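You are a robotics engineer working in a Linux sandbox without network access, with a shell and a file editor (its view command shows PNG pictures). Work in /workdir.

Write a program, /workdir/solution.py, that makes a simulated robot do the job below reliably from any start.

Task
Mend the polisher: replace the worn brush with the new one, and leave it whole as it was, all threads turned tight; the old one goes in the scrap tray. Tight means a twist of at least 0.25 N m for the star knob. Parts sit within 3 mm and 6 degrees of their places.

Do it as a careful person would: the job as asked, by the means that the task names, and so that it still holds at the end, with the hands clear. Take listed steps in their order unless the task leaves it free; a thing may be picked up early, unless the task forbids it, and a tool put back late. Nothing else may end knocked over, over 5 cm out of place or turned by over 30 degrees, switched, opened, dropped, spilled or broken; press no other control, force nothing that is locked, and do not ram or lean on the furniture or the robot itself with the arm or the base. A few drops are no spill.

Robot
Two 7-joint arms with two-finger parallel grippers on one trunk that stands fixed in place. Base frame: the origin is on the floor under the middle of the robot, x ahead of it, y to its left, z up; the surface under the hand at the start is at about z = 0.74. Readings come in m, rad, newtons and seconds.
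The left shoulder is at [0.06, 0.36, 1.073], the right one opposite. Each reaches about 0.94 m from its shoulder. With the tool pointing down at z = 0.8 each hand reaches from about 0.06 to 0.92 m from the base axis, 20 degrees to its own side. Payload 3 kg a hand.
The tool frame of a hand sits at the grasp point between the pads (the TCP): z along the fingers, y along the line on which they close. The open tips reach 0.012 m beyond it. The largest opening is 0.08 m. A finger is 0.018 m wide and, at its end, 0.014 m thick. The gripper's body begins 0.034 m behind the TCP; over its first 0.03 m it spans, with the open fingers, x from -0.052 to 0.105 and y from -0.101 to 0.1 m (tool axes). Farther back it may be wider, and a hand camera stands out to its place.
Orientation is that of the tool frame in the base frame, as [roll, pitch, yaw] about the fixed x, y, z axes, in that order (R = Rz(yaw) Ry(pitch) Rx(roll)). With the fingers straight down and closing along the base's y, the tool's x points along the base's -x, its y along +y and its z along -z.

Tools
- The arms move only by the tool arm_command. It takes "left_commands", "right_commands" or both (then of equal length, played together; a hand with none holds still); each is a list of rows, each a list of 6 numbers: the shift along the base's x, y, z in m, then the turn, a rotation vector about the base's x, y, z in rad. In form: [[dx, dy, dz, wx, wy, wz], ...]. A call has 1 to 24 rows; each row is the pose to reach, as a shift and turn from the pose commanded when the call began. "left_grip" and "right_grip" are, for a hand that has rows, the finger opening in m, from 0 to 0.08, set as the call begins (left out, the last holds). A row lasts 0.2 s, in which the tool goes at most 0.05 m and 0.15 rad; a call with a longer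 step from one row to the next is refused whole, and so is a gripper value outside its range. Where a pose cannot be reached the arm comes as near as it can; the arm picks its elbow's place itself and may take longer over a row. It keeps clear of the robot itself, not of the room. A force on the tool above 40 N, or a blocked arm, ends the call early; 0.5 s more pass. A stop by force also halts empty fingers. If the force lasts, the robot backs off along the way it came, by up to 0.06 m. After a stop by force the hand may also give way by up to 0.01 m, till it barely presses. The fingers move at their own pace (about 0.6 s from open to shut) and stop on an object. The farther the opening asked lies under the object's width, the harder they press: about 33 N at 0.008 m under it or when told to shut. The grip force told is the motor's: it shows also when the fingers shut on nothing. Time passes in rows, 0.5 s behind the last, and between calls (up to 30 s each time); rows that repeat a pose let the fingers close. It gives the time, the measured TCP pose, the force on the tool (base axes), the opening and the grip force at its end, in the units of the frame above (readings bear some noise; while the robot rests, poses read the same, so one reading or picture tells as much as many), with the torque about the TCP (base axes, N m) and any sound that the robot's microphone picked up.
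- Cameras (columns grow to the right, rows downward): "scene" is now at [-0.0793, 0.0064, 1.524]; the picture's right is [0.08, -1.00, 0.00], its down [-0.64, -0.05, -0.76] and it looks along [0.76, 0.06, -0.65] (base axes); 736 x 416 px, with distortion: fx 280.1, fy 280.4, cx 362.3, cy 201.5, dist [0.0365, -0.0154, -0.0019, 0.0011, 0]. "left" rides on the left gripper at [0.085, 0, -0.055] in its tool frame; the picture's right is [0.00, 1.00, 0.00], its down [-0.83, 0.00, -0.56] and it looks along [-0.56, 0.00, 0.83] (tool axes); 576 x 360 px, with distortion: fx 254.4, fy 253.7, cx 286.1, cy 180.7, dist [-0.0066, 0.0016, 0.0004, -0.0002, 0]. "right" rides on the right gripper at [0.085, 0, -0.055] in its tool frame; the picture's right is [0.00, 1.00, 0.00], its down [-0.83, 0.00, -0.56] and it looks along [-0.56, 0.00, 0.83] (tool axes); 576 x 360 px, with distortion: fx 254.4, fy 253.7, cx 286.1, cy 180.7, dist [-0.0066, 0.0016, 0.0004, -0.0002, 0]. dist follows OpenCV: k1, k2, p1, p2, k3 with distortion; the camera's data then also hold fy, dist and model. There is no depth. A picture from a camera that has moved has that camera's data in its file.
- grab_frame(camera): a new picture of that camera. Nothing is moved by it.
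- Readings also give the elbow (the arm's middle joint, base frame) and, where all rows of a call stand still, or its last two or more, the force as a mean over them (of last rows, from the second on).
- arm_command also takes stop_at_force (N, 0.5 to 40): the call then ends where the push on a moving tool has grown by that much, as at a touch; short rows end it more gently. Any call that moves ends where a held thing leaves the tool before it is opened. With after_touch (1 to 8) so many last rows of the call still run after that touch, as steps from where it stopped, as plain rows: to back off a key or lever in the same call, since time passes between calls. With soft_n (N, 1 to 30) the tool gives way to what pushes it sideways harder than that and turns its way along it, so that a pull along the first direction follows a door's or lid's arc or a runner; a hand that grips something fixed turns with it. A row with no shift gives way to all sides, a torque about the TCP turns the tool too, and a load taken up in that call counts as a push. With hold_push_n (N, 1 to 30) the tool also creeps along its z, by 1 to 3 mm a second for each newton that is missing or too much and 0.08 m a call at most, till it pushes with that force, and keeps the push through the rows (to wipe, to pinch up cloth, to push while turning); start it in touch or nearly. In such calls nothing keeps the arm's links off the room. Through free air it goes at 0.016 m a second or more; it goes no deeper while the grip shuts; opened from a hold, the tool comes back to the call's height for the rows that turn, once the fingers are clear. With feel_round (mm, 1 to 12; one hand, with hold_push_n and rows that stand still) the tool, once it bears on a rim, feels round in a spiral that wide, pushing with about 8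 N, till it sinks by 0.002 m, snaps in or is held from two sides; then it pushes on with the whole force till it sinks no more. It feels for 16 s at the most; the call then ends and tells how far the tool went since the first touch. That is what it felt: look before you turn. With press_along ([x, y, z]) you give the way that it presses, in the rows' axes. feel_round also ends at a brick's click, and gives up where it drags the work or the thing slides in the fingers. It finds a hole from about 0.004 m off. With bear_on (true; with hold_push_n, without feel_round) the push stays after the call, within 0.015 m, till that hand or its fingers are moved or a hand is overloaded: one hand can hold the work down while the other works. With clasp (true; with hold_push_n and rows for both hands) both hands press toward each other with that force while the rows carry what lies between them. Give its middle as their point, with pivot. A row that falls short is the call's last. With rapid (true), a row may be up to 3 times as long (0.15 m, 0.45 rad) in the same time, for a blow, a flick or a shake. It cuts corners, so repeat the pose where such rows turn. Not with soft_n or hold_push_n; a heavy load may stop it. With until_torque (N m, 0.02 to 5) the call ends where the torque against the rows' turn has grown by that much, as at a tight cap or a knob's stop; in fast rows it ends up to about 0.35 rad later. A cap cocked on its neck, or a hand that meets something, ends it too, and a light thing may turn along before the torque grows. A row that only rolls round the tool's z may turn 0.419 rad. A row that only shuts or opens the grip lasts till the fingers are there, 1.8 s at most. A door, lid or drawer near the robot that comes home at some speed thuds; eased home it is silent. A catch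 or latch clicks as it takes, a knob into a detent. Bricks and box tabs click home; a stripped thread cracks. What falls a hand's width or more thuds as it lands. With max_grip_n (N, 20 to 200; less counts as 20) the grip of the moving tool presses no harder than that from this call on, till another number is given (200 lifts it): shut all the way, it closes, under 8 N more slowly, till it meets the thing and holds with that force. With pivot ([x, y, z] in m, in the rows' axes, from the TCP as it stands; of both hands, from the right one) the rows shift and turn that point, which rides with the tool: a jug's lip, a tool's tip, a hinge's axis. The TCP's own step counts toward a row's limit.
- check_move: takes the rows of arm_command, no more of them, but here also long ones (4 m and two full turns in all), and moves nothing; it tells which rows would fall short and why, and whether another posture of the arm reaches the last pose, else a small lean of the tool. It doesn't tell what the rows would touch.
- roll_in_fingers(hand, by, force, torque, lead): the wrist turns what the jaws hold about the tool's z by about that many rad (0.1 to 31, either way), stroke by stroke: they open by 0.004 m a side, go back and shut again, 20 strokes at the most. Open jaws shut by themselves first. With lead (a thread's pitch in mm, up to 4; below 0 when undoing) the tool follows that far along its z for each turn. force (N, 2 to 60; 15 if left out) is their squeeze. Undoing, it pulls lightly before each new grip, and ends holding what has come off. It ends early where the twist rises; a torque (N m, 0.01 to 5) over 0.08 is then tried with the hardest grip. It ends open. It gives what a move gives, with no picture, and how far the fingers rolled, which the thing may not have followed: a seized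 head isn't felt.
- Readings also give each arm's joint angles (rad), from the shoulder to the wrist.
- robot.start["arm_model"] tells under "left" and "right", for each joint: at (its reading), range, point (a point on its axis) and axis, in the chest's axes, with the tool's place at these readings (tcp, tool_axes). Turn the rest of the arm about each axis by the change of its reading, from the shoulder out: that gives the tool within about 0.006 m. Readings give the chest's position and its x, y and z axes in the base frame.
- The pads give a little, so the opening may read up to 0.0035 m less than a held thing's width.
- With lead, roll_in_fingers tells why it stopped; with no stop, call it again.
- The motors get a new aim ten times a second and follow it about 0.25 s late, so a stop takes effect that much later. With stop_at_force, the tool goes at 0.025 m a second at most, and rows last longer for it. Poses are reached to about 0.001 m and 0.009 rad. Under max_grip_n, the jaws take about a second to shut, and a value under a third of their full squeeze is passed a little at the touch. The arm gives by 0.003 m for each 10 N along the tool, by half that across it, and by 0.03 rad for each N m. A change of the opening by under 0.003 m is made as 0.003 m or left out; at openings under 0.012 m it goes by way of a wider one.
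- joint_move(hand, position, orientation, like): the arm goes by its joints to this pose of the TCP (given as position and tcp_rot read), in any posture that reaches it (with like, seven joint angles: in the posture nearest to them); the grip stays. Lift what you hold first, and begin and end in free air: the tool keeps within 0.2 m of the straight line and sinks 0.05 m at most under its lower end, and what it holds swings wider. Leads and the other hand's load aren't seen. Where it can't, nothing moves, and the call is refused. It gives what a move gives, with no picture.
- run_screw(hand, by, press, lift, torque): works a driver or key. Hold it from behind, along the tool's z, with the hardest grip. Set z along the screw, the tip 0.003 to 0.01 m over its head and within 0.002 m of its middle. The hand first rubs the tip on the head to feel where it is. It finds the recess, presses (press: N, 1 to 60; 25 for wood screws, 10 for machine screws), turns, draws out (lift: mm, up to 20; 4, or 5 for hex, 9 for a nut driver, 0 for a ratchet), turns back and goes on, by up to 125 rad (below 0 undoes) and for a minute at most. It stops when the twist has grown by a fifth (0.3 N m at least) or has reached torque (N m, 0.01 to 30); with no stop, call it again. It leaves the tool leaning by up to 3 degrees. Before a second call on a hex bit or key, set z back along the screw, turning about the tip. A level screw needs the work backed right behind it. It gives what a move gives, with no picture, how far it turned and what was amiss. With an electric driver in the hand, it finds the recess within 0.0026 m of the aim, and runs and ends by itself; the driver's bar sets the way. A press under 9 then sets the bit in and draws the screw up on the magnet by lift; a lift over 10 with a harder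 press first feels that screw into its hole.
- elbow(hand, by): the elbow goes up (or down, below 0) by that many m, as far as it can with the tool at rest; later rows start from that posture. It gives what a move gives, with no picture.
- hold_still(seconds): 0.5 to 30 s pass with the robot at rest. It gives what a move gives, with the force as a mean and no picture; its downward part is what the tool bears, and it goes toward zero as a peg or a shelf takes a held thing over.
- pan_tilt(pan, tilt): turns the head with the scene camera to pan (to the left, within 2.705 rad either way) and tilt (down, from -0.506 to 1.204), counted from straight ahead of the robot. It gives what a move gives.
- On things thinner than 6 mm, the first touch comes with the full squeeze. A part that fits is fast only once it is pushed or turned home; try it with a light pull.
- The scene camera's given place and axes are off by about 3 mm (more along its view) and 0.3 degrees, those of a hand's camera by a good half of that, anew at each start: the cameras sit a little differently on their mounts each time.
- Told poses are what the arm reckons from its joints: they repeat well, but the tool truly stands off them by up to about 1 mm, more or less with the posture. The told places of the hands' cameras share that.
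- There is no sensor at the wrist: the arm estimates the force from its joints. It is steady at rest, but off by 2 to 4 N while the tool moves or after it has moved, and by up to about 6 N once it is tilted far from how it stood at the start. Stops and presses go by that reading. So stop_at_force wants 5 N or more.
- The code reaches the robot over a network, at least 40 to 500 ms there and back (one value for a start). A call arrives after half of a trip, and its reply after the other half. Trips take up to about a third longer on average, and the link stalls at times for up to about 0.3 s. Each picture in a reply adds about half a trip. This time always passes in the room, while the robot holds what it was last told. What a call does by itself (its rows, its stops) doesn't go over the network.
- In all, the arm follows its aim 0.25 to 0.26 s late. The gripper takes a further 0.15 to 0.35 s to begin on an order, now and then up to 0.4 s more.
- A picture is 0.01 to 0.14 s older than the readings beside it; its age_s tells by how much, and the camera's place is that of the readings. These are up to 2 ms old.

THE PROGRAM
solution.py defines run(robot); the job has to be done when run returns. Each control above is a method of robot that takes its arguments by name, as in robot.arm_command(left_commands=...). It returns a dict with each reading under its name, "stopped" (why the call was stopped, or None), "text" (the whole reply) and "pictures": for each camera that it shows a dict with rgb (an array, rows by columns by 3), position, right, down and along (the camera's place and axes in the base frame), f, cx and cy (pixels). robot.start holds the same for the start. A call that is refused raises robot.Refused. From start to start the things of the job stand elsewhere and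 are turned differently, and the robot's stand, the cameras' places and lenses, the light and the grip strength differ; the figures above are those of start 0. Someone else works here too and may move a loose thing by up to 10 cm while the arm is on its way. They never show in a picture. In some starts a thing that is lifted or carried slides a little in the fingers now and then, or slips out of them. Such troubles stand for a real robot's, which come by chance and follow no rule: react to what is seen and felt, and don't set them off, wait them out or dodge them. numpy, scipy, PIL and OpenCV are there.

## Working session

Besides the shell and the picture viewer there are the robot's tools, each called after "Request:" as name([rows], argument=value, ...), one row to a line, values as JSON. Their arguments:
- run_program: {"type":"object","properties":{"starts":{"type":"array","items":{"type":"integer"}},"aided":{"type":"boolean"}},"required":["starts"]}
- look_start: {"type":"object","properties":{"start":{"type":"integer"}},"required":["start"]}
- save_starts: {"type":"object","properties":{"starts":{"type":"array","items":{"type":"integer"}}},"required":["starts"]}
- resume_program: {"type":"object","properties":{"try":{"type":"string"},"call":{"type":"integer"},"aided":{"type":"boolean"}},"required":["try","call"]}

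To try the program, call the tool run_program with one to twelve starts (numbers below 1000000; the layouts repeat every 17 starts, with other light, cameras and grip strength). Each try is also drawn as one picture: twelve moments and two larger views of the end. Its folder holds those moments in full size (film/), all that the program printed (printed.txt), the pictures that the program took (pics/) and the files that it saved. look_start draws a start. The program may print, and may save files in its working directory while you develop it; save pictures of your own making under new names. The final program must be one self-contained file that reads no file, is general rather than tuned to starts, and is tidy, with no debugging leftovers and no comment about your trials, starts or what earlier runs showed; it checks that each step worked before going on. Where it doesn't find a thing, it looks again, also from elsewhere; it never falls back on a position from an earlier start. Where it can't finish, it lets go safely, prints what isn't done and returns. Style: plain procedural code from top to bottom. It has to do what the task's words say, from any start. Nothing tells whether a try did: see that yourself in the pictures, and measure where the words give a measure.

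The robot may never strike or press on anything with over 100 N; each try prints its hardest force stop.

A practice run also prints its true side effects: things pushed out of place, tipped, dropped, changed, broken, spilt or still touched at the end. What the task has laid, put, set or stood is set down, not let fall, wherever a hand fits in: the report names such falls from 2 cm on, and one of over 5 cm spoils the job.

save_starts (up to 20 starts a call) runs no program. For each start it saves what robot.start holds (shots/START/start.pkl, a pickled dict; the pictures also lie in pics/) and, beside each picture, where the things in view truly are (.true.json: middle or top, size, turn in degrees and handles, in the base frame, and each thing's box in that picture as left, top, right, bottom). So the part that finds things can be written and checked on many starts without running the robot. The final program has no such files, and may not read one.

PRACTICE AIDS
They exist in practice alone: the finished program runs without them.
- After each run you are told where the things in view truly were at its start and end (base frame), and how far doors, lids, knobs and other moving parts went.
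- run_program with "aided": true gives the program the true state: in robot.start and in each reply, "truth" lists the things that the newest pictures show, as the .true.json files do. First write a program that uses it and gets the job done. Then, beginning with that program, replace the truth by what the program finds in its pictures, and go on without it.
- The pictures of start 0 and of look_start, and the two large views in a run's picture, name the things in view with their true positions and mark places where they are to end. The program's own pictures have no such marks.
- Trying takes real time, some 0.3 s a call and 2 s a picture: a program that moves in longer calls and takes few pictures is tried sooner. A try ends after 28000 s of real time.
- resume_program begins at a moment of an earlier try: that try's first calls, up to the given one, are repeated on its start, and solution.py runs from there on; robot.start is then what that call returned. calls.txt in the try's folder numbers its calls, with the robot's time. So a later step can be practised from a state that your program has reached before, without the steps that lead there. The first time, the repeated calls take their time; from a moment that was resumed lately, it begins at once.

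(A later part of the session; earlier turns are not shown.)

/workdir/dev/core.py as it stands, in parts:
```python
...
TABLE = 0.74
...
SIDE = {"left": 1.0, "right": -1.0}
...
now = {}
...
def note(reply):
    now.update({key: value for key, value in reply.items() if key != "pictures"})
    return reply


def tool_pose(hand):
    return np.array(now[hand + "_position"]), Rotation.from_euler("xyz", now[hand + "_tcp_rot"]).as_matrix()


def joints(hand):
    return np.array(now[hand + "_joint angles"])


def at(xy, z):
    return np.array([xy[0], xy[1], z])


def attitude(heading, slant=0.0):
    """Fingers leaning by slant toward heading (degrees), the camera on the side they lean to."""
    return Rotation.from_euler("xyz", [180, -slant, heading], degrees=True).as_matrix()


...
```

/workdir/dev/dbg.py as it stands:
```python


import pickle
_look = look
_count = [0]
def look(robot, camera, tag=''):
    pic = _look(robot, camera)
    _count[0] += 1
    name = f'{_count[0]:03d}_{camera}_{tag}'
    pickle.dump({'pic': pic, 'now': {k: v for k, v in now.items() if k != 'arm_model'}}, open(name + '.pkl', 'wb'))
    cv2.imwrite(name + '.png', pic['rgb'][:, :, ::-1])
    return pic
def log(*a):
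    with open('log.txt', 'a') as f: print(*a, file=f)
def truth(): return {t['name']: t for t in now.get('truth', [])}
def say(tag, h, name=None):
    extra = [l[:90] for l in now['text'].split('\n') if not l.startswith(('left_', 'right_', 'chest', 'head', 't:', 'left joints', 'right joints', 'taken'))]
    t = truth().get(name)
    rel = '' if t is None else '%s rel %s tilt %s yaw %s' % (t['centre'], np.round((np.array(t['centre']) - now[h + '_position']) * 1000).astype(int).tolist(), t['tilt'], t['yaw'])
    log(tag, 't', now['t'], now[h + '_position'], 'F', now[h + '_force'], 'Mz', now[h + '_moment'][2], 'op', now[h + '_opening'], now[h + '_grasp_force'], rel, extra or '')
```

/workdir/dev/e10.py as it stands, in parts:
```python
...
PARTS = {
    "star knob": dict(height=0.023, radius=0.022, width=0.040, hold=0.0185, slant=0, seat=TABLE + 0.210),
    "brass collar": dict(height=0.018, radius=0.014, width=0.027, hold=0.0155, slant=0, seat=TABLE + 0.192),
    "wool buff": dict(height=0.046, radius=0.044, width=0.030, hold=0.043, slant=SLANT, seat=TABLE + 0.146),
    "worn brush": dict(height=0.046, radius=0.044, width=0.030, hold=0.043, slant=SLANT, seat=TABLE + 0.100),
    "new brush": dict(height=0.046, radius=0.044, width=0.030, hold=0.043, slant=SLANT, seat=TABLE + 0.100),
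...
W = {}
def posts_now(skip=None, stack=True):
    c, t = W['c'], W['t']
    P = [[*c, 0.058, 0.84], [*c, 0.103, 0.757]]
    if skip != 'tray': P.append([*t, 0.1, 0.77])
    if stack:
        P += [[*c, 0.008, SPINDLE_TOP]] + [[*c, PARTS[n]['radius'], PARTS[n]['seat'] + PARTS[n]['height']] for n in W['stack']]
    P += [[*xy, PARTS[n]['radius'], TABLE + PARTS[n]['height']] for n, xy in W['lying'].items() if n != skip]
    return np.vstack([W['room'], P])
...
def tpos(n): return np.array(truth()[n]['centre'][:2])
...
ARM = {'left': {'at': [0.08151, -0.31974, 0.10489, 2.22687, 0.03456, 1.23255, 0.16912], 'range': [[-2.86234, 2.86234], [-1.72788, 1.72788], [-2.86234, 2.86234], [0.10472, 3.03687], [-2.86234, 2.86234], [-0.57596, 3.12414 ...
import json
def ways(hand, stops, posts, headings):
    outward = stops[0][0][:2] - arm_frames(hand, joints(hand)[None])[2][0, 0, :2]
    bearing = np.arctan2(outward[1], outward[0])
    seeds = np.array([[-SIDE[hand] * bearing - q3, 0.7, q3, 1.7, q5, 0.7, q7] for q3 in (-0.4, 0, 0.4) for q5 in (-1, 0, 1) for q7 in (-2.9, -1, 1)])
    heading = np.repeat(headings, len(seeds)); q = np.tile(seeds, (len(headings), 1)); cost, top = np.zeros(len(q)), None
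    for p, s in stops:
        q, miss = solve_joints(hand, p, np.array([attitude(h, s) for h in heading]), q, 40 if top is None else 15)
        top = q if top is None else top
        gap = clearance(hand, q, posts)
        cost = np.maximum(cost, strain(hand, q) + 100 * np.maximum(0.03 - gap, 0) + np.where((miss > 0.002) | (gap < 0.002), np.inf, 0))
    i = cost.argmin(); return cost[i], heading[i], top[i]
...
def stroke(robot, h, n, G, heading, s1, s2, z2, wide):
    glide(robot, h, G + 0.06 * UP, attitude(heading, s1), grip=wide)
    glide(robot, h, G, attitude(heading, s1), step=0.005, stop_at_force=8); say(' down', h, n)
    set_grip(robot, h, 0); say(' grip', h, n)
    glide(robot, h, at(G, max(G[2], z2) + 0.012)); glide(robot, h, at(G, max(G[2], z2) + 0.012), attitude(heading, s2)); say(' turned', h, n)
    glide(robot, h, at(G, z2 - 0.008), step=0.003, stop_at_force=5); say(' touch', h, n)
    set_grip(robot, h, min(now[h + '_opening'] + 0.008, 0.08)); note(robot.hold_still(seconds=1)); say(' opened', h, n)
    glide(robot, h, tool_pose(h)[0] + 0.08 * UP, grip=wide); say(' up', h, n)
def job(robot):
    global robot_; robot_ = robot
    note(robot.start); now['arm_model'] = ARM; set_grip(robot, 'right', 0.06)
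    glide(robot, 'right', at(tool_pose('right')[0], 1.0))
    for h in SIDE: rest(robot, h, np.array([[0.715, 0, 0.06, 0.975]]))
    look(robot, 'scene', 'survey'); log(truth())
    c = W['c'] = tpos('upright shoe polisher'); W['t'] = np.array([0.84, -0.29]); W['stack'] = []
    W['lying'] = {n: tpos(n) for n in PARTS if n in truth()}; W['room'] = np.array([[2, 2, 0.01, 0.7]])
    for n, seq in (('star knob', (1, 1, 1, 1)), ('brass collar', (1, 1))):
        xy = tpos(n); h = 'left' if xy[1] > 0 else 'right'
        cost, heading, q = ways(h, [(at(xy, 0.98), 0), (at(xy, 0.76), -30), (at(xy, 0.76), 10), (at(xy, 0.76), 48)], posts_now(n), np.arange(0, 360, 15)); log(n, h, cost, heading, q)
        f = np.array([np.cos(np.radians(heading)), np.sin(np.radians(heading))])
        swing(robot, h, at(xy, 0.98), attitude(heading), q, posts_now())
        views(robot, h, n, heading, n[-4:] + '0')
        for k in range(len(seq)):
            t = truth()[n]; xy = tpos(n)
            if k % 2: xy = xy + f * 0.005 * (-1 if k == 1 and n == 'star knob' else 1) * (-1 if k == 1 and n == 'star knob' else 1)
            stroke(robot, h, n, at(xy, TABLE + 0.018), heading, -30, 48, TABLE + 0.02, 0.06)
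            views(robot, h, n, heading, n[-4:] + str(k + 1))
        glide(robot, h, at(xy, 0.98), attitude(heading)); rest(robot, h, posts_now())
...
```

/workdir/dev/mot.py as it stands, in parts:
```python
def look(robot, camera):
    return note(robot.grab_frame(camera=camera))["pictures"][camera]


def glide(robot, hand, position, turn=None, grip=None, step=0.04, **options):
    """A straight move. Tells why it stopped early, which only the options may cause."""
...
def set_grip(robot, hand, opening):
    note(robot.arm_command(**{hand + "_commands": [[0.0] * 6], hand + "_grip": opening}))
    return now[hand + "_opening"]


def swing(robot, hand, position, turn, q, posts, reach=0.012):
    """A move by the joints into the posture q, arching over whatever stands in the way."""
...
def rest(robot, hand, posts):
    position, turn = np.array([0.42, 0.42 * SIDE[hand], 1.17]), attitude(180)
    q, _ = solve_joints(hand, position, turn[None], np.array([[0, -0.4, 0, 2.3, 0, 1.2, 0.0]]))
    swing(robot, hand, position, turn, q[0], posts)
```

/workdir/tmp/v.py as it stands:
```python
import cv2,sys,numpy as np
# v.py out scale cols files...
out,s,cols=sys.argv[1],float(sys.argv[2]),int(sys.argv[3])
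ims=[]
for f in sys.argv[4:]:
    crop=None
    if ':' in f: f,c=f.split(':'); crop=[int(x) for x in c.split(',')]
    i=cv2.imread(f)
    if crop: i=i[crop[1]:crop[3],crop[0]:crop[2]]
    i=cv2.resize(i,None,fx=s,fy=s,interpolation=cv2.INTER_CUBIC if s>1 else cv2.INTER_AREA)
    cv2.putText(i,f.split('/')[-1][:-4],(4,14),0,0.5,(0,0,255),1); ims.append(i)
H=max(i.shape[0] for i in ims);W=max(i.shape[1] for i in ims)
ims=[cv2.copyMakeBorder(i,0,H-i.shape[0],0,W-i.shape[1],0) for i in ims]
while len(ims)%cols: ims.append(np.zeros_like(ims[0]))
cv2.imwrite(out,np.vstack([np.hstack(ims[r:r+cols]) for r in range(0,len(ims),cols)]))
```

```bash
cd /workdir/runs/011_start0; sed -E 's/\[.stopped in row ([0-9]+).*/STOP \1/' log.txt | tail -n +2 | cut -c1-200; python ../../tmp/v.py ../../tmp/a.png 1 4 $(for f in 0*_right*.png; do echo $f:106,0,466,300; done)
```

```text
star knob right 0.5558048906099929 330 [-0.36429124 -0.05451205  0.9640737   2.36039532  0.06181721  0.81329723
 -2.06166309]
seen knob0 t 307.1 [0.4349, -0.059, 0.8406] F [-2.1, 2.4, 0.5] Mz -0.06 op 0.0602 0.0 [0.469, -0.079, 0.751] rel [34, -20, -90] tilt 0 yaw -68.0 
    {'name': 'star knob', 'centre': [0.469, -0.079, 0.751], 'size': [0.04, 0.04, 0.023], 'yaw': -68.0, 'tilt': 0, 'foot_top_z': [0.74, 0.763]}
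 down t 314.2 [0.4688, -0.0787, 0.7574] F [-1.7, 0.6, 1.7] Mz 0.16 op 0.0602 0.1 [0.469, -0.079, 0.751] rel [0, 0, -6] tilt 0 yaw -68.0 
 grip t 316.2 [0.4687, -0.0786, 0.7573] F [-1.5, 0.7, 1.2] Mz 0.14 op 0.0392 33.3 [0.469, -0.079, 0.752] rel [0, 0, -5] tilt 0 yaw -68.0 
 turned t 320.7 [0.4689, -0.0798, 0.7718] F [-1.7, 1.5, 0.8] Mz -0.06 op 0.0392 32.7 [0.473, -0.082, 0.772] rel [4, -2, 0] tilt 78 yaw -105.0 
 touch t 322.7 [0.4696, -0.0786, 0.76] F [-3.9, -0.4, 1.9] Mz 0.38 op 0.0392 32.5 [0.474, -0.081, 0.76] rel [4, -2, 0] tilt 78 yaw -105.0 STOP 6
 opened t 326.0 [0.4696, -0.0787, 0.76] F [-4.0, -0.3, 2.3] Mz 0.38 op 0.0472 0.1 [0.471, -0.075, 0.76] rel [1, 4, 0] tilt 90 yaw -117.0 
 up t 327.5 [0.4691, -0.0788, 0.84] F [-2.4, 0.1, 1.2] Mz 0.02 op 0.0602 0.0 [0.471, -0.074, 0.76] rel [2, 5, -80] tilt 90 yaw -117.0 
seen knob1 t 332.3 [0.4361, -0.0538, 0.8401] F [-1.6, 0.8, 0.8] Mz -0.1 op 0.0602 0.1 [0.471, -0.074, 0.76] rel [35, -20, -80] tilt 90 yaw -117.0 
    {'name': 'star knob', 'centre': [0.471, -0.074, 0.76], 'size': [0.04, 0.04, 0.023], 'yaw': -117.0, 'tilt': 90, 'foot_top_z': [0.734, 0.786]}
 down t 339.5 [0.4753, -0.0765, 0.7576] F [0.0, 0.4, 0.7] Mz 0.21 op 0.0602 0.0 [0.471, -0.074, 0.76] rel [-4, 3, 2] tilt 90 yaw -117.0 
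 grip t 341.5 [0.4753, -0.0766, 0.7578] F [-0.4, -0.8, -1.1] Mz 0.07 op 0.0388 33.5 [0.472, -0.074, 0.76] rel [-3, 3, 2] tilt 90 yaw -117.0 
 turned t 345.9 [0.4754, -0.0757, 0.7715] F [-3.4, -0.3, 0.2] Mz 0.19 op 0.0388 32.5 [0.471, -0.073, 0.768] rel [-4, 3, -3] tilt 166 yaw 167.0 
 touch t 348.1 [0.476, -0.0768, 0.7597] F [-2.3, -1.0, 2.0] Mz 0.29 op 0.0388 32.5 [0.472, -0.074, 0.756] rel [-4, 3, -4] tilt 166 yaw 167.0 STOP 6
 opened t 351.8 [0.4752, -0.0767, 0.7598] F [-2.3, 0.0, 2.8] Mz 0.18 op 0.0467 0.1 [0.469, -0.076, 0.751] rel [-6, 1, -9] tilt 180 yaw 157.0 
 up t 353.2 [0.4747, -0.0772, 0.8393] F [-1.0, 2.5, 1.2] Mz -0.16 op 0.0598 0.0 [0.469, -0.076, 0.751] rel [-6, 1, -88] tilt 180 yaw 157.0 
seen knob2 t 358.0 [0.4343, -0.0554, 0.8393] F [-2.7, 0.8, 1.7] Mz -0.11 op 0.0598 0.1 [0.469, -0.076, 0.751] rel [35, -21, -88] tilt 180 yaw 157.0 
    {'name': 'star knob', 'centre': [0.469, -0.076, 0.751], 'size': [0.04, 0.04, 0.023], 'yaw': 157.0, 'tilt': 180, 'foot_top_z': [0.74, 0.763]}
 down t 365.1 [0.4688, -0.0763, 0.7572] F [-2.0, 1.5, 0.7] Mz 0.17 op 0.0598 0.1 [0.469, -0.076, 0.751] rel [0, 0, -6] tilt 180 yaw 157.0 
 grip t 367.1 [0.4688, -0.0762, 0.7574] F [-1.5, 1.6, 0.9] Mz 0.19 op 0.0389 32.4 [0.469, -0.076, 0.752] rel [0, 0, -5] tilt 180 yaw 157.0 
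 turned t 371.6 [0.4696, -0.0761, 0.772] F [-0.8, 0.8, 2.2] Mz 0.0 op 0.0389 32.9 [0.474, -0.079, 0.771] rel [4, -3, -1] tilt 102 yaw 178.0 
 touch t 373.5 [0.4694, -0.0758, 0.7623] F [-2.1, 1.1, 4.2] Mz 0.07 op 0.0388 32.6 [0.474, -0.078, 0.762] rel [5, -2, 0] tilt 102 yaw 180.0 STOP 5
 opened t 377.1 [0.4688, -0.0756, 0.7626] F [-1.4, 1.0, 2.8] Mz 0.01 op 0.0468 0.0 [0.468, -0.078, 0.76] rel [-1, -2, -3] tilt 90 yaw -120.0 
 up t 378.6 [0.4686, -0.0761, 0.8423] F [-1.6, 0.6, 0.9] Mz -0.04 op 0.0598 0.0 [0.463, -0.085, 0.76] rel [-6, -9, -82] tilt 90 yaw 60.0 
seen knob3 t 383.4 [0.4288, -0.0653, 0.8404] F [-1.6, 1.1, 2.2] Mz 0.02 op 0.0598 0.1 [0.463, -0.085, 0.76] rel [34, -20, -80] tilt 90 yaw 60.0 
    {'name': 'star knob', 'centre': [0.463, -0.085, 0.76], 'size': [0.04, 0.04, 0.023], 'yaw': 60.0, 'tilt': 90, 'foot_top_z': [0.735, 0.785]}
 down t 390.1 [0.4676, -0.0879, 0.7579] F [0.6, -0.5, 0.1] Mz 0.13 op 0.0598 0.0 [0.463, -0.085, 0.76] rel [-5, 3, 2] tilt 90 yaw 60.0 
 grip t 392.1 [0.4675, -0.0877, 0.7579] F [1.0, 0.0, -1.9] Mz 0.17 op 0.0386 32.9 [0.464, -0.085, 0.759] rel [-4, 3, 1] tilt 90 yaw 60.0 
 turned t 396.7 [0.467, -0.0872, 0.7728] F [-1.3, 2.0, 0.5] Mz -0.08 op 0.0386 33.5 [0.464, -0.086, 0.769] rel [-3, 1, -4] tilt 12 yaw -14.0 
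 touch t 399.0 [0.4677, -0.0877, 0.7573] F [-2.3, 0.5, 4.1] Mz 0.18 op 0.0386 33.3 [0.465, -0.086, 0.753] rel [-3, 2, -4] tilt 12 yaw -14.0 STOP 7
 opened t 402.6 [0.4677, -0.0877, 0.7573] F [-2.4, 0.6, 3.6] Mz 0.19 op 0.0466 0.1 [0.462, -0.085, 0.751] rel [-6, 3, -6] tilt 0 yaw -14.0 
 up t 404.1 [0.4671, -0.0882, 0.8369] F [-2.6, 1.0, 1.2] Mz -0.03 op 0.0596 0.0 [0.462, -0.085, 0.751] rel [-5, 3, -86] tilt 0 yaw -14.0 
seen knob4 t 408.9 [0.4278, -0.0653, 0.8395] F [-1.5, 0.4, 1.7] Mz 0.03 op 0.0596 0.1 [0.462, -0.085, 0.751] rel [34, -20, -89] tilt 0 yaw -14.0 
    {'name': 'star knob', 'centre': [0.462, -0.085, 0.751], 'size': [0.04, 0.04, 0.023], 'yaw': -14.0, 'tilt': 0, 'foot_top_z': [0.74, 0.763]}
brass collar right 1.2087268647548464 0 [-0.56392848 -0.31492455  0.94210727  2.52995039  0.34592595  0.83149777
 -3.02596587]
seen llar0 t 426.1 [0.43, -0.1988, 0.8399] F [-0.9, 1.0, 2.1] Mz -0.05 op 0.0596 0.1 [0.47, -0.199, 0.749] rel [40, 0, -91] tilt 0 yaw -79.0 
    {'name': 'brass collar', 'centre': [0.47, -0.199, 0.749], 'size': [0.028, 0.027, 0.018], 'yaw': -79.0, 'tilt': 0, 'foot_top_z': [0.74, 0.758]}
 down t 433.4 [0.4705, -0.1991, 0.7571] F [-1.8, 1.2, 1.6] Mz 0.3 op 0.0596 0.0 [0.47, -0.199, 0.749] rel [-1, 0, -8] tilt 0 yaw -79.0 
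 grip t 435.4 [0.4706, -0.1991, 0.7572] F [-1.8, 1.3, 1.7] Mz 0.3 op 0.027 33.1 [0.47, -0.198, 0.749] rel [-1, 1, -8] tilt 0 yaw -79.0 
 turned t 440.1 [0.4697, -0.1989, 0.7719] F [-0.7, -1.4, -0.7] Mz 0.13 op 0.027 33.2 [0.477, -0.198, 0.769] rel [7, 1, -3] tilt 77 yaw -88.0 
 touch t 442.3 [0.4699, -0.1992, 0.7581] F [-1.6, -0.2, 1.9] Mz 0.16 op 0.027 33.1 [0.477, -0.198, 0.756] rel [7, 1, -2] tilt 77 yaw -88.0 STOP 7
 opened t 445.5 [0.47, -0.1993, 0.7581] F [-1.6, -0.4, 1.8] Mz 0.15 op 0.035 0.1 [0.472, -0.201, 0.753] rel [2, -2, -5] tilt 90 yaw -90.0 
 up t 447.0 [0.47, -0.1992, 0.8382] F [-0.8, -0.5, -0.5] Mz 0.1 op 0.06 0.1 [0.472, -0.201, 0.753] rel [2, -2, -85] tilt 90 yaw -90.0 
seen llar1 t 452.3 [0.4318, -0.2009, 0.8401] F [-1.2, 0.8, 0.7] Mz -0.08 op 0.06 0.0 [0.472, -0.201, 0.753] rel [40, 0, -87] tilt 90 yaw -90.0 
    {'name': 'brass collar', 'centre': [0.472, -0.201, 0.753], 'size': [0.028, 0.027, 0.018], 'yaw': -90.0, 'tilt': 90, 'foot_top_z': [0.74, 0.767]}
 down t 459.6 [0.4777, -0.2009, 0.7576] F [-2.2, 1.8, 0.6] Mz 0.23 op 0.06 0.1 [0.472, -0.201, 0.753] rel [-6, 0, -5] tilt 90 yaw -90.0 
 grip t 461.2 [0.4778, -0.2009, 0.7575] F [-1.8, 2.0, 0.7] Mz 0.23 op 0.0274 33.4 [0.472, -0.2, 0.753] rel [-6, 1, -4] tilt 90 yaw -90.0 
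Traceback (most recent call last):
  File "solution.py", line 417, in run
    try: job(robot)
         ~~~^^^^^^^
  File "solution.py", line 413, in job
    stroke(robot, h, n, at(xy, TABLE + 0.018), heading, -30, 48, TABLE + 0.02, 0.06)
    ~~~~~~^^^^^^^^^^^^^^^^^^^^^^^^^^^^^^^^^^^^^^^^^^^^^^^^^^^^^^^^^^^^^^^^^^^^^^^^^^
  File "solution.py", line 392, in stroke
    glide(robot, h, at(G, max(G[2], z2) + 0.012)); glide(robot, h, at(G, max(G[2], z2) + 0.012), attitude(heading, s2)); say(' turned', h, n)
                                                   ~~~~~^^^^^^^^^^^^^^^^^^^^^^^^^^^^^^^^^^^^^^^^^^^^^^^^^^^^^^^^^^^^^^^
  File "solution.py", line 224, in glide
    raise Failed(reply["stopped"])
<run_path>.Failed: stopped in row 12 (right hand): the held thing left the tool; the commanded pose is now the measured one
```

View /workdir/tmp/a.png

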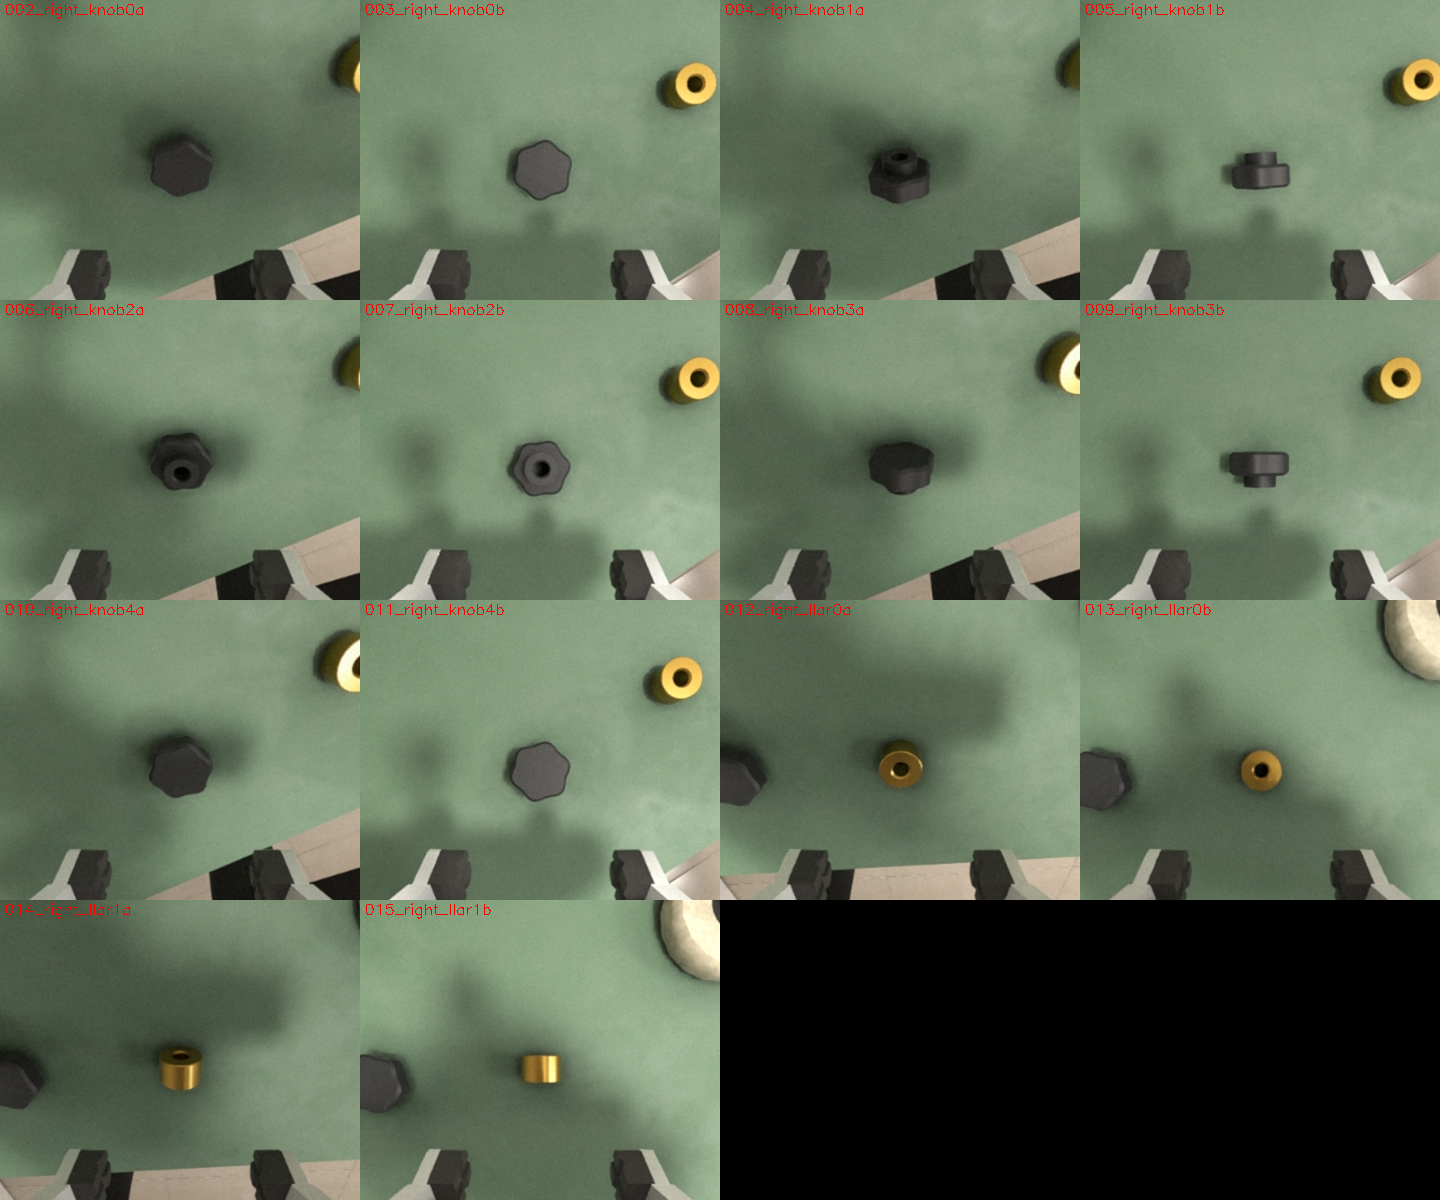

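```bash
cd /workdir; tail -n 1 runs/011_start0/calls.txt; python - <<'E'
s=open('dev/e10.py').read()
head=s[:s.index('def job(robot):')]
head=head.replace("def ways(hand, stops, posts, headings):","def spun(h, s, k): return attitude(h, s) @ Rotation.from_euler('z', k, degrees=True).as_matrix()\ndef ways(hand, stops, posts, headings):").replace("for p, s in stops:","for p, s, k in stops:").replace("attitude(h, s) for h in heading","spun(h, s, k) for h in heading")
tail='''
def face(robot, h, n, G, heading, k, s1, s2):
    f = np.array([np.cos(np.radians(heading)), np.sin(np.radians(heading)), 0]); R = spun(heading, s1, k)
    glide(robot, h, at(G - 0.05 * R[:, 2], 0.88), R, grip=0.06); glide(robot, h, G - 0.05 * R[:, 2], R)
    glide(robot, h, G, R, step=0.005, stop_at_force=8); say(' down', h, n)
    set_grip(robot, h, 0); say(' grip', h, n)
    R = spun(heading, s2, k)
    glide(robot, h, at(G, 0.84)); glide(robot, h, at(G, 0.84), R); say(' turned', h, n)
    glide(robot, h, at(G, 0.79), step=0.003, stop_at_force=5); say(' touch', h, n)
    set_grip(robot, h, 0.06); say(' opened', h, n)
    glide(robot, h, tool_pose(h)[0] - 0.05 * R[:, 2], step=0.005); say(' back', h, n)
    glide(robot, h, at(tool_pose(h)[0], 0.88))
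def views(robot, h, n, heading, tag):
    xy = tpos(n); f = np.array([np.cos(np.radians(heading)), np.sin(np.radians(heading))])
    glide(robot, h, at(xy, 0.88), attitude(heading)); look(robot, h, tag + 'a')
    glide(robot, h, at(xy - 0.04 * f, 0.88), attitude(heading, 30)); look(robot, h, tag + 'b')
    say('seen ' + tag, h, n); log('   ', truth()[n])
def job(robot):
    global robot_; robot_ = robot
    note(robot.start); now['arm_model'] = ARM; set_grip(robot, 'right', 0.06)
    glide(robot, 'right', at(tool_pose('right')[0], 1.0))
    for h in SIDE: rest(robot, h, np.array([[0.715, 0, 0.06, 0.975]]))
    look(robot, 'scene', 'survey'); log(truth())
    c = W['c'] = tpos('upright shoe polisher'); W['t'] = np.array([0.84, -0.29]); W['stack'] = []
    W['lying'] = {n: tpos(n) for n in PARTS if n in truth()}; W['room'] = np.array([[2, 2, 0.01, 0.7]])
    for n in ('wool buff', 'new brush'):
        xy = tpos(n); h = 'left' if xy[1] > 0 else 'right'
        cost, heading, q = ways(h, [(at(xy, 0.98), 0, 0), (at(xy, 0.783), 48, 0), (at(xy, 0.783), 0, 0), (at(xy, 0.783), -42, 0), (at(xy, 0.82), 0, 0)], posts_now(n), np.arange(0, 360, 15)); log(n, h, cost, heading, q)
        f = np.array([np.cos(np.radians(heading)), np.sin(np.radians(heading))])
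        swing(robot, h, at(xy, 0.98), attitude(heading), q, posts_now())
        k = 90 if joints(h)[6] * SIDE[h] > -0.8 * SIDE[h] else -90
        views(robot, h, n, heading, n[-4:] + '0')
        stroke(robot, h, n, at(xy, TABLE + 0.041), heading, 48, -42, TABLE + 0.044, 0.06)
        views(robot, h, n, heading, n[-4:] + 'side')
        face(robot, h, n, at(tpos(n) - 0.01 * f, TABLE + 0.078), heading, k, 0, -40)
        views(robot, h, n, heading, n[-4:] + 'lean')
        for depth, r in ((0.044, 0.03), (0.02, -0.036)):
            xy = tpos(n) + r * f
            glide(robot, h, at(xy, 0.85), attitude(heading), grip=0.0)
            glide(robot, h, at(xy, TABLE + 0.012 + depth), step=0.004, stop_at_force=8); say(' pressed', h, n)
            glide(robot, h, at(xy, 0.85), step=0.005); set_grip(robot, h, 0.06)
            views(robot, h, n, heading, n[-4:] + 'press')
        face(robot, h, n, at(tpos(n) + 0.022 * f, TABLE + 0.056), heading, k, -40, 40)
        views(robot, h, n, heading, n[-4:] + 'end')
        glide(robot, h, at(xy, 0.98), attitude(heading)); rest(robot, h, posts_now())
def run(robot):
    try: job(robot)
    except Exception as e:
        import traceback; log(traceback.format_exc()); print('FAILED', repr(e)[:200])
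'''
open('dev/e11.py','w').write(head+tail)
E
cat dev/core.py dev/vis.py dev/mot.py dev/dbg.py dev/e11.py > solution.py
```

```text
162 466.2 s arm_command
```

Request:
resume_program(try="006_start0", call=75, aided=true)

```text
start 0: the program ran to its end; ended at 557 s after 133 calls; force stops 0; side effects: none; picture: runs/012_start0/film.png
truly, at the start (base frame, m): upright shoe polisher middle [0.716, -0.001, 0.851], turned -71.0 degrees; new brush middle [0.731, 0.28, 0.763], turned 139.0 degrees; wool buff middle [0.716, -0.001, 0.909], turned -71.0 degrees; brass collar middle [0.716, -0.001, 0.941], turned -71.0 degrees; star knob middle [0.716, -0.001, 0.961], turned -71.0 degrees; worn brush middle [0.716, -0.001, 0.863], turned -71.0 degrees; shine scrap top [0.838, -0.29, 0.744], turned -67.0 degrees
truly, at the end (base frame, m): upright shoe polisher middle [0.716, -0.001, 0.851], turned -71.0 degrees; new brush middle [0.741, 0.289, 0.763], turned 139.0 degrees; wool buff middle [0.565, -0.312, 0.763], turned -78.0 degrees; brass collar middle [0.47, -0.199, 0.749], turned -79.0 degrees; star knob middle [0.469, -0.079, 0.751], turned -68.0 degrees; worn brush middle [0.837, -0.289, 0.767], turned -106.0 degrees; shine scrap top [0.838, -0.29, 0.744], turned -67.0 degrees
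```

```bash
cd /workdir/runs/012_start0; sed -E 's/\[.stopped in row ([0-9]+).*/STOP \1/' log.txt | tail -n +2 | grep -v "{'name" | sed -E 's/ Mz [^ ]+//' | cut -c1-200; python ../../tmp/v.py ../../tmp/a.png 0.7 6 $(for f in 0*_right*.png 0*_left*.png; do echo $f:106,0,466,340; done)
```

```text
wool buff right 0.23818844952763205 330 [-0.43631246  0.04178557  0.49732494  2.27605734 -0.02695573  0.82910881
 -2.53938683]
seen buff0 t 307.7 [0.5452, -0.3087, 0.8806] F [0.4, 0.3, 1.7] op 0.0602 0.1 [0.58, -0.329, 0.763] rel [35, -20, -118] tilt 0 yaw -70.0 
 down t 313.6 [0.5793, -0.3287, 0.7811] F [-2.1, -0.2, 5.1] op 0.0602 0.1 [0.58, -0.329, 0.763] rel [1, 0, -18] tilt 0 yaw -70.0 
 grip t 315.1 [0.5796, -0.3289, 0.7812] F [-1.8, 2.5, 4.8] op 0.0304 33.0 [0.58, -0.328, 0.763] rel [0, 1, -18] tilt 0 yaw -69.0 
 turned t 320.0 [0.5801, -0.3289, 0.7964] F [-1.1, 0.8, -0.4] op 0.0304 32.9 [0.564, -0.319, 0.794] rel [-16, 10, -2] tilt 88 yaw -118.0 
 touch t 322.1 [0.5797, -0.3287, 0.7862] F [-0.1, 0.3, 0.2] op 0.0304 32.6 [0.564, -0.318, 0.784] rel [-16, 11, -2] tilt 89 yaw -118.0 STOP 6
 opened t 325.8 [0.5797, -0.3291, 0.7864] F [-0.3, 2.1, -0.5] op 0.0383 0.3 [0.566, -0.316, 0.783] rel [-14, 13, -3] tilt 89 yaw -119.0 
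 up t 327.2 [0.5801, -0.3287, 0.8666] F [-0.5, 0.6, -0.4] op 0.0602 0.1 [0.567, -0.317, 0.784] rel [-13, 12, -83] tilt 90 yaw -119.0 
seen buffside t 332.0 [0.5327, -0.2963, 0.8802] F [-2.8, 0.2, 2.0] op 0.0602 0.1 [0.567, -0.317, 0.784] rel [34, -21, -96] tilt 90 yaw -119.0 
 down t 340.7 [0.5594, -0.3119, 0.818] F [-1.2, -0.1, 2.3] op 0.0602 0.1 [0.567, -0.317, 0.784] rel [8, -5, -34] tilt 90 yaw -119.0 
 grip t 342.9 [0.5592, -0.3121, 0.8178] F [-0.8, 1.2, 0.5] op 0.0268 33.1 [0.567, -0.317, 0.783] rel [8, -5, -35] tilt 90 yaw -119.0 
 turned t 346.4 [0.5585, -0.312, 0.8399] F [1.0, 0.9, -0.8] op 0.0266 33.0 [0.545, -0.305, 0.807] rel [-13, 7, -33] tilt 130 yaw -153.0 
 touch t 349.8 [0.5591, -0.3123, 0.808] F [-0.1, -0.2, 0.8] op 0.0266 32.5 [0.545, -0.305, 0.775] rel [-14, 7, -33] tilt 130 yaw -153.0 STOP 13
 opened t 351.2 [0.5582, -0.3126, 0.8079] F [0.5, -0.7, 0.4] op 0.0598 0.1 [0.551, -0.308, 0.77] rel [-7, 5, -38] tilt 141 yaw -159.0 
 back t 354.5 [0.5863, -0.3284, 0.8466] F [-2.1, 1.5, -3.9] op 0.0598 0.0 [0.557, -0.308, 0.768] rel [-29, 20, -79] tilt 146 yaw -159.0 
seen bufflean t 362.1 [0.5226, -0.2882, 0.8803] F [-1.5, 0.7, 1.9] op 0.0598 0.0 [0.557, -0.308, 0.768] rel [34, -20, -112] tilt 146 yaw -159.0 
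 pressed t 367.5 [0.5842, -0.3241, 0.823] F [-1.6, 0.0, 3.4] op 0.0 25.0 [0.557, -0.308, 0.767] rel [-27, 16, -56] tilt 146 yaw -159.0 STOP 10
seen buffpress t 375.4 [0.5217, -0.287, 0.8805] F [-0.6, -0.3, -1.1] op 0.0598 0.0 [0.556, -0.307, 0.768] rel [34, -20, -112] tilt 146 yaw -159.0 
 pressed t 382.1 [0.5241, -0.2889, 0.7885] F [-2.2, 1.6, -0.3] op 0.0 25.6 [0.557, -0.307, 0.768] rel [33, -18, -20] tilt 146 yaw -158.0 STOP 18
seen buffpress t 391.6 [0.5221, -0.287, 0.8801] F [-1.5, -0.2, 1.2] op 0.0598 0.1 [0.557, -0.307, 0.768] rel [35, -20, -112] tilt 146 yaw -158.0 
 down t 400.8 [0.576, -0.3176, 0.7962] F [-0.1, -0.5, -0.4] op 0.0598 0.1 [0.557, -0.307, 0.768] rel [-19, 11, -28] tilt 146 yaw -158.0 
 grip t 402.3 [0.5754, -0.3181, 0.7971] F [1.1, 1.0, 4.0] op 0.0304 33.1 [0.556, -0.306, 0.768] rel [-19, 12, -29] tilt 144 yaw -157.0 
 turned t 407.1 [0.5763, -0.3182, 0.8398] F [-0.9, 1.5, 1.2] op 0.0286 32.9 [0.599, -0.331, 0.814] rel [23, -13, -26] tilt 60 yaw -96.0 
 touch t 410.0 [0.5762, -0.3185, 0.815] F [-2.6, 1.4, 3.7] op 0.0286 33.1 [0.599, -0.331, 0.789] rel [23, -13, -26] tilt 60 yaw -96.0 STOP 10
 opened t 411.6 [0.5762, -0.3185, 0.815] F [-2.5, 1.3, 3.7] op 0.0596 0.0 [0.588, -0.328, 0.787] rel [12, -10, -28] tilt 48 yaw -85.0 
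 back t 414.9 [0.5482, -0.3021, 0.8532] F [-0.6, 0.4, 0.8] op 0.0596 0.0 [0.565, -0.312, 0.763] rel [17, -10, -90] tilt 0 yaw -78.0 
seen buffend t 422.4 [0.531, -0.2915, 0.8809] F [-1.6, 1.3, 2.0] op 0.0596 0.1 [0.565, -0.312, 0.763] rel [34, -21, -118] tilt 0 yaw -78.0 
new brush left 0.14535344218328403 60 [ 0.00236706  0.47511938  0.13717446  1.64801372 -0.07341651  1.02348185
 -1.93160704]
seen rush0 t 437.4 [0.7113, 0.2457, 0.8799] F [-0.3, 0.8, 0.7] op 0.08 0.1 [0.731, 0.28, 0.763] rel [20, 34, -117] tilt 0 yaw 139.0 
 down t 443.3 [0.7308, 0.2801, 0.7816] F [-0.8, 0.1, 3.3] op 0.06 0.1 [0.731, 0.28, 0.763] rel [0, 0, -19] tilt 0 yaw 139.0 
 grip t 445.2 [0.7314, 0.2793, 0.7821] F [-0.5, -0.3, 4.2] op 0.0311 33.1 [0.731, 0.28, 0.763] rel [0, 1, -19] tilt 0 yaw 139.0 
 turned t 450.1 [0.7312, 0.2804, 0.7966] F [1.8, 0.1, -2.3] op 0.0307 33.0 [0.722, 0.265, 0.789] rel [-9, -15, -8] tilt 72 yaw 147.0 
 touch t 451.5 [0.7314, 0.2798, 0.7949] F [2.2, 0.3, -1.6] op 0.0307 33.3 [0.722, 0.265, 0.788] rel [-9, -15, -7] tilt 73 yaw 146.0 STOP 3
 opened t 454.8 [0.7314, 0.2798, 0.7949] F [2.3, 0.4, -1.2] op 0.0388 0.0 [0.722, 0.266, 0.787] rel [-9, -14, -8] tilt 73 yaw 146.0 
 up t 456.3 [0.7309, 0.2793, 0.8752] F [3.0, -0.8, -1.9] op 0.0598 0.0 [0.728, 0.277, 0.785] rel [-3, -2, -90] tilt 88 yaw 150.0 
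seen rushside t 461.0 [0.708, 0.2421, 0.88] F [-0.6, 1.1, 0.3] op 0.0598 0.1 [0.729, 0.278, 0.784] rel [21, 36, -96] tilt 90 yaw 150.0 
 down t 469.7 [0.724, 0.2694, 0.8181] F [0.7, 2.3, -0.9] op 0.0598 0.2 [0.729, 0.278, 0.784] rel [5, 9, -34] tilt 90 yaw 150.0 
 grip t 471.6 [0.7239, 0.2694, 0.8178] F [0.8, 2.3, -0.8] op 0.0265 32.6 [0.729, 0.278, 0.783] rel [5, 9, -35] tilt 90 yaw 150.0 
 turned t 475.3 [0.7246, 0.2696, 0.8404] F [1.0, -1.4, -2.3] op 0.0265 32.4 [0.718, 0.257, 0.807] rel [-7, -13, -33] tilt 130 yaw 160.0 
 touch t 478.8 [0.7245, 0.2699, 0.8087] F [2.0, -0.6, -1.3] op 0.0265 33.0 [0.718, 0.258, 0.775] rel [-7, -12, -34] tilt 130 yaw 160.0 STOP 13
 opened t 480.2 [0.7245, 0.27, 0.8086] F [1.8, -0.6, -1.5] op 0.0605 0.0 [0.721, 0.263, 0.769] rel [-4, -7, -40] tilt 141 yaw 162.0 
 back t 483.5 [0.7403, 0.2975, 0.8469] F [2.1, 0.0, -1.8] op 0.0605 0.1 [0.726, 0.263, 0.768] rel [-14, -34, -79] tilt 146 yaw 162.0 
seen rushlean t 491.4 [0.7057, 0.2286, 0.8808] F [1.3, 0.3, -1.2] op 0.0605 0.0 [0.726, 0.263, 0.768] rel [20, 34, -113] tilt 146 yaw 162.0 
 pressed t 496.8 [0.7414, 0.2892, 0.8245] F [1.3, 0.9, 1.2] op 0.0 25.8 [0.726, 0.263, 0.767] rel [-15, -26, -57] tilt 146 yaw 162.0 STOP 9
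seen rushpress t 504.7 [0.7061, 0.2275, 0.8803] F [-0.8, 0.6, -0.5] op 0.0601 0.1 [0.726, 0.262, 0.768] rel [20, 34, -112] tilt 146 yaw 162.0 
 pressed t 511.5 [0.7086, 0.2313, 0.7928] F [0.6, 0.1, 0.4] op 0.0 24.9 [0.726, 0.263, 0.767] rel [17, 32, -26] tilt 146 yaw 163.0 STOP 17
seen rushpress t 520.4 [0.7064, 0.2274, 0.8802] F [-0.3, -1.4, -0.4] op 0.0596 0.0 [0.726, 0.263, 0.768] rel [20, 36, -112] tilt 146 yaw 163.0 
 down t 529.5 [0.7368, 0.282, 0.7963] F [2.5, -0.8, -1.4] op 0.0596 0.0 [0.726, 0.263, 0.768] rel [-11, -19, -28] tilt 146 yaw 163.0 
 grip t 531.0 [0.7378, 0.2807, 0.8008] F [1.9, -3.1, 4.9] op 0.0286 32.7 [0.73, 0.265, 0.771] rel [-8, -16, -30] tilt 139 yaw 156.0 
 turned t 535.4 [0.7371, 0.2824, 0.8404] F [-0.3, -0.3, 0.1] op 0.0265 33.1 [0.753, 0.306, 0.822] rel [16, 24, -18] tilt 50 yaw 143.0 
 touch t 539.0 [0.7371, 0.2821, 0.8063] F [0.4, 0.4, 1.1] op 0.0265 33.5 [0.753, 0.306, 0.788] rel [16, 24, -18] tilt 50 yaw 144.0 STOP 14
 opened t 540.5 [0.7371, 0.2821, 0.8062] F [0.4, 0.4, 0.6] op 0.0605 0.0 [0.747, 0.299, 0.784] rel [10, 17, -22] tilt 39 yaw 143.0 
 back t 543.7 [0.7207, 0.255, 0.8449] F [-1.4, 1.5, 0.1] op 0.0605 0.1 [0.741, 0.289, 0.763] rel [20, 34, -82] tilt 0 yaw 139.0 
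seen rushend t 551.2 [0.7214, 0.2541, 0.8801] F [-0.4, 0.8, -0.9] op 0.0605 0.0 [0.741, 0.289, 0.763] rel [20, 35, -117] tilt 0 yaw 139.0 
```

View /workdir/tmp/a.png

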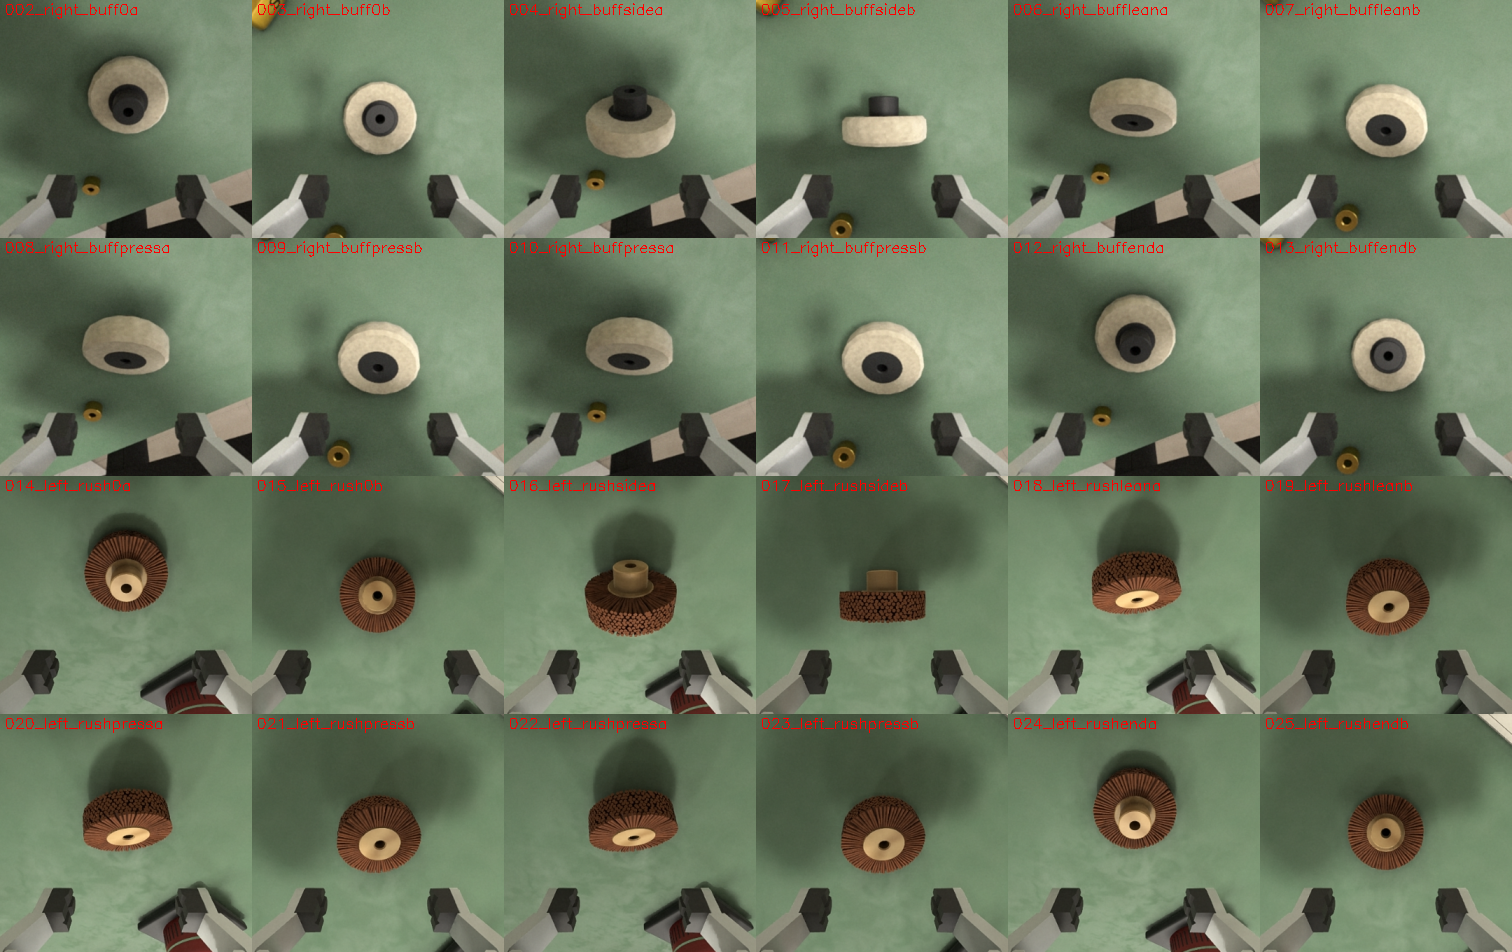

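```bash
cd /workdir; python - <<'E'
import cv2,numpy as np
L=[('runs/012_start0/005_right_buffsideb.png',(200,100,380,240)),('runs/012_start0/017_left_rushsideb.png',(200,100,380,240)),('runs/011_start0/005_right_knob1b.png',(240,135,330,205)),('runs/009_start108/021_left_high_rush.png',(290,0,560,210)),('runs/009_start108/020_left_bare.png',(200,190,380,330)),('runs/009_start108/014_right_above_rush.png',(200,190,380,330))]
ims=[cv2.resize(cv2.imread(f)[b[1]:b[3],b[0]:b[2]],(540,420),interpolation=cv2.INTER_CUBIC) for f,b in L]
cv2.imwrite('tmp/a.png',np.vstack([np.hstack(ims[:3]),np.hstack(ims[3:])]))
E
```

```text
(no output)
```

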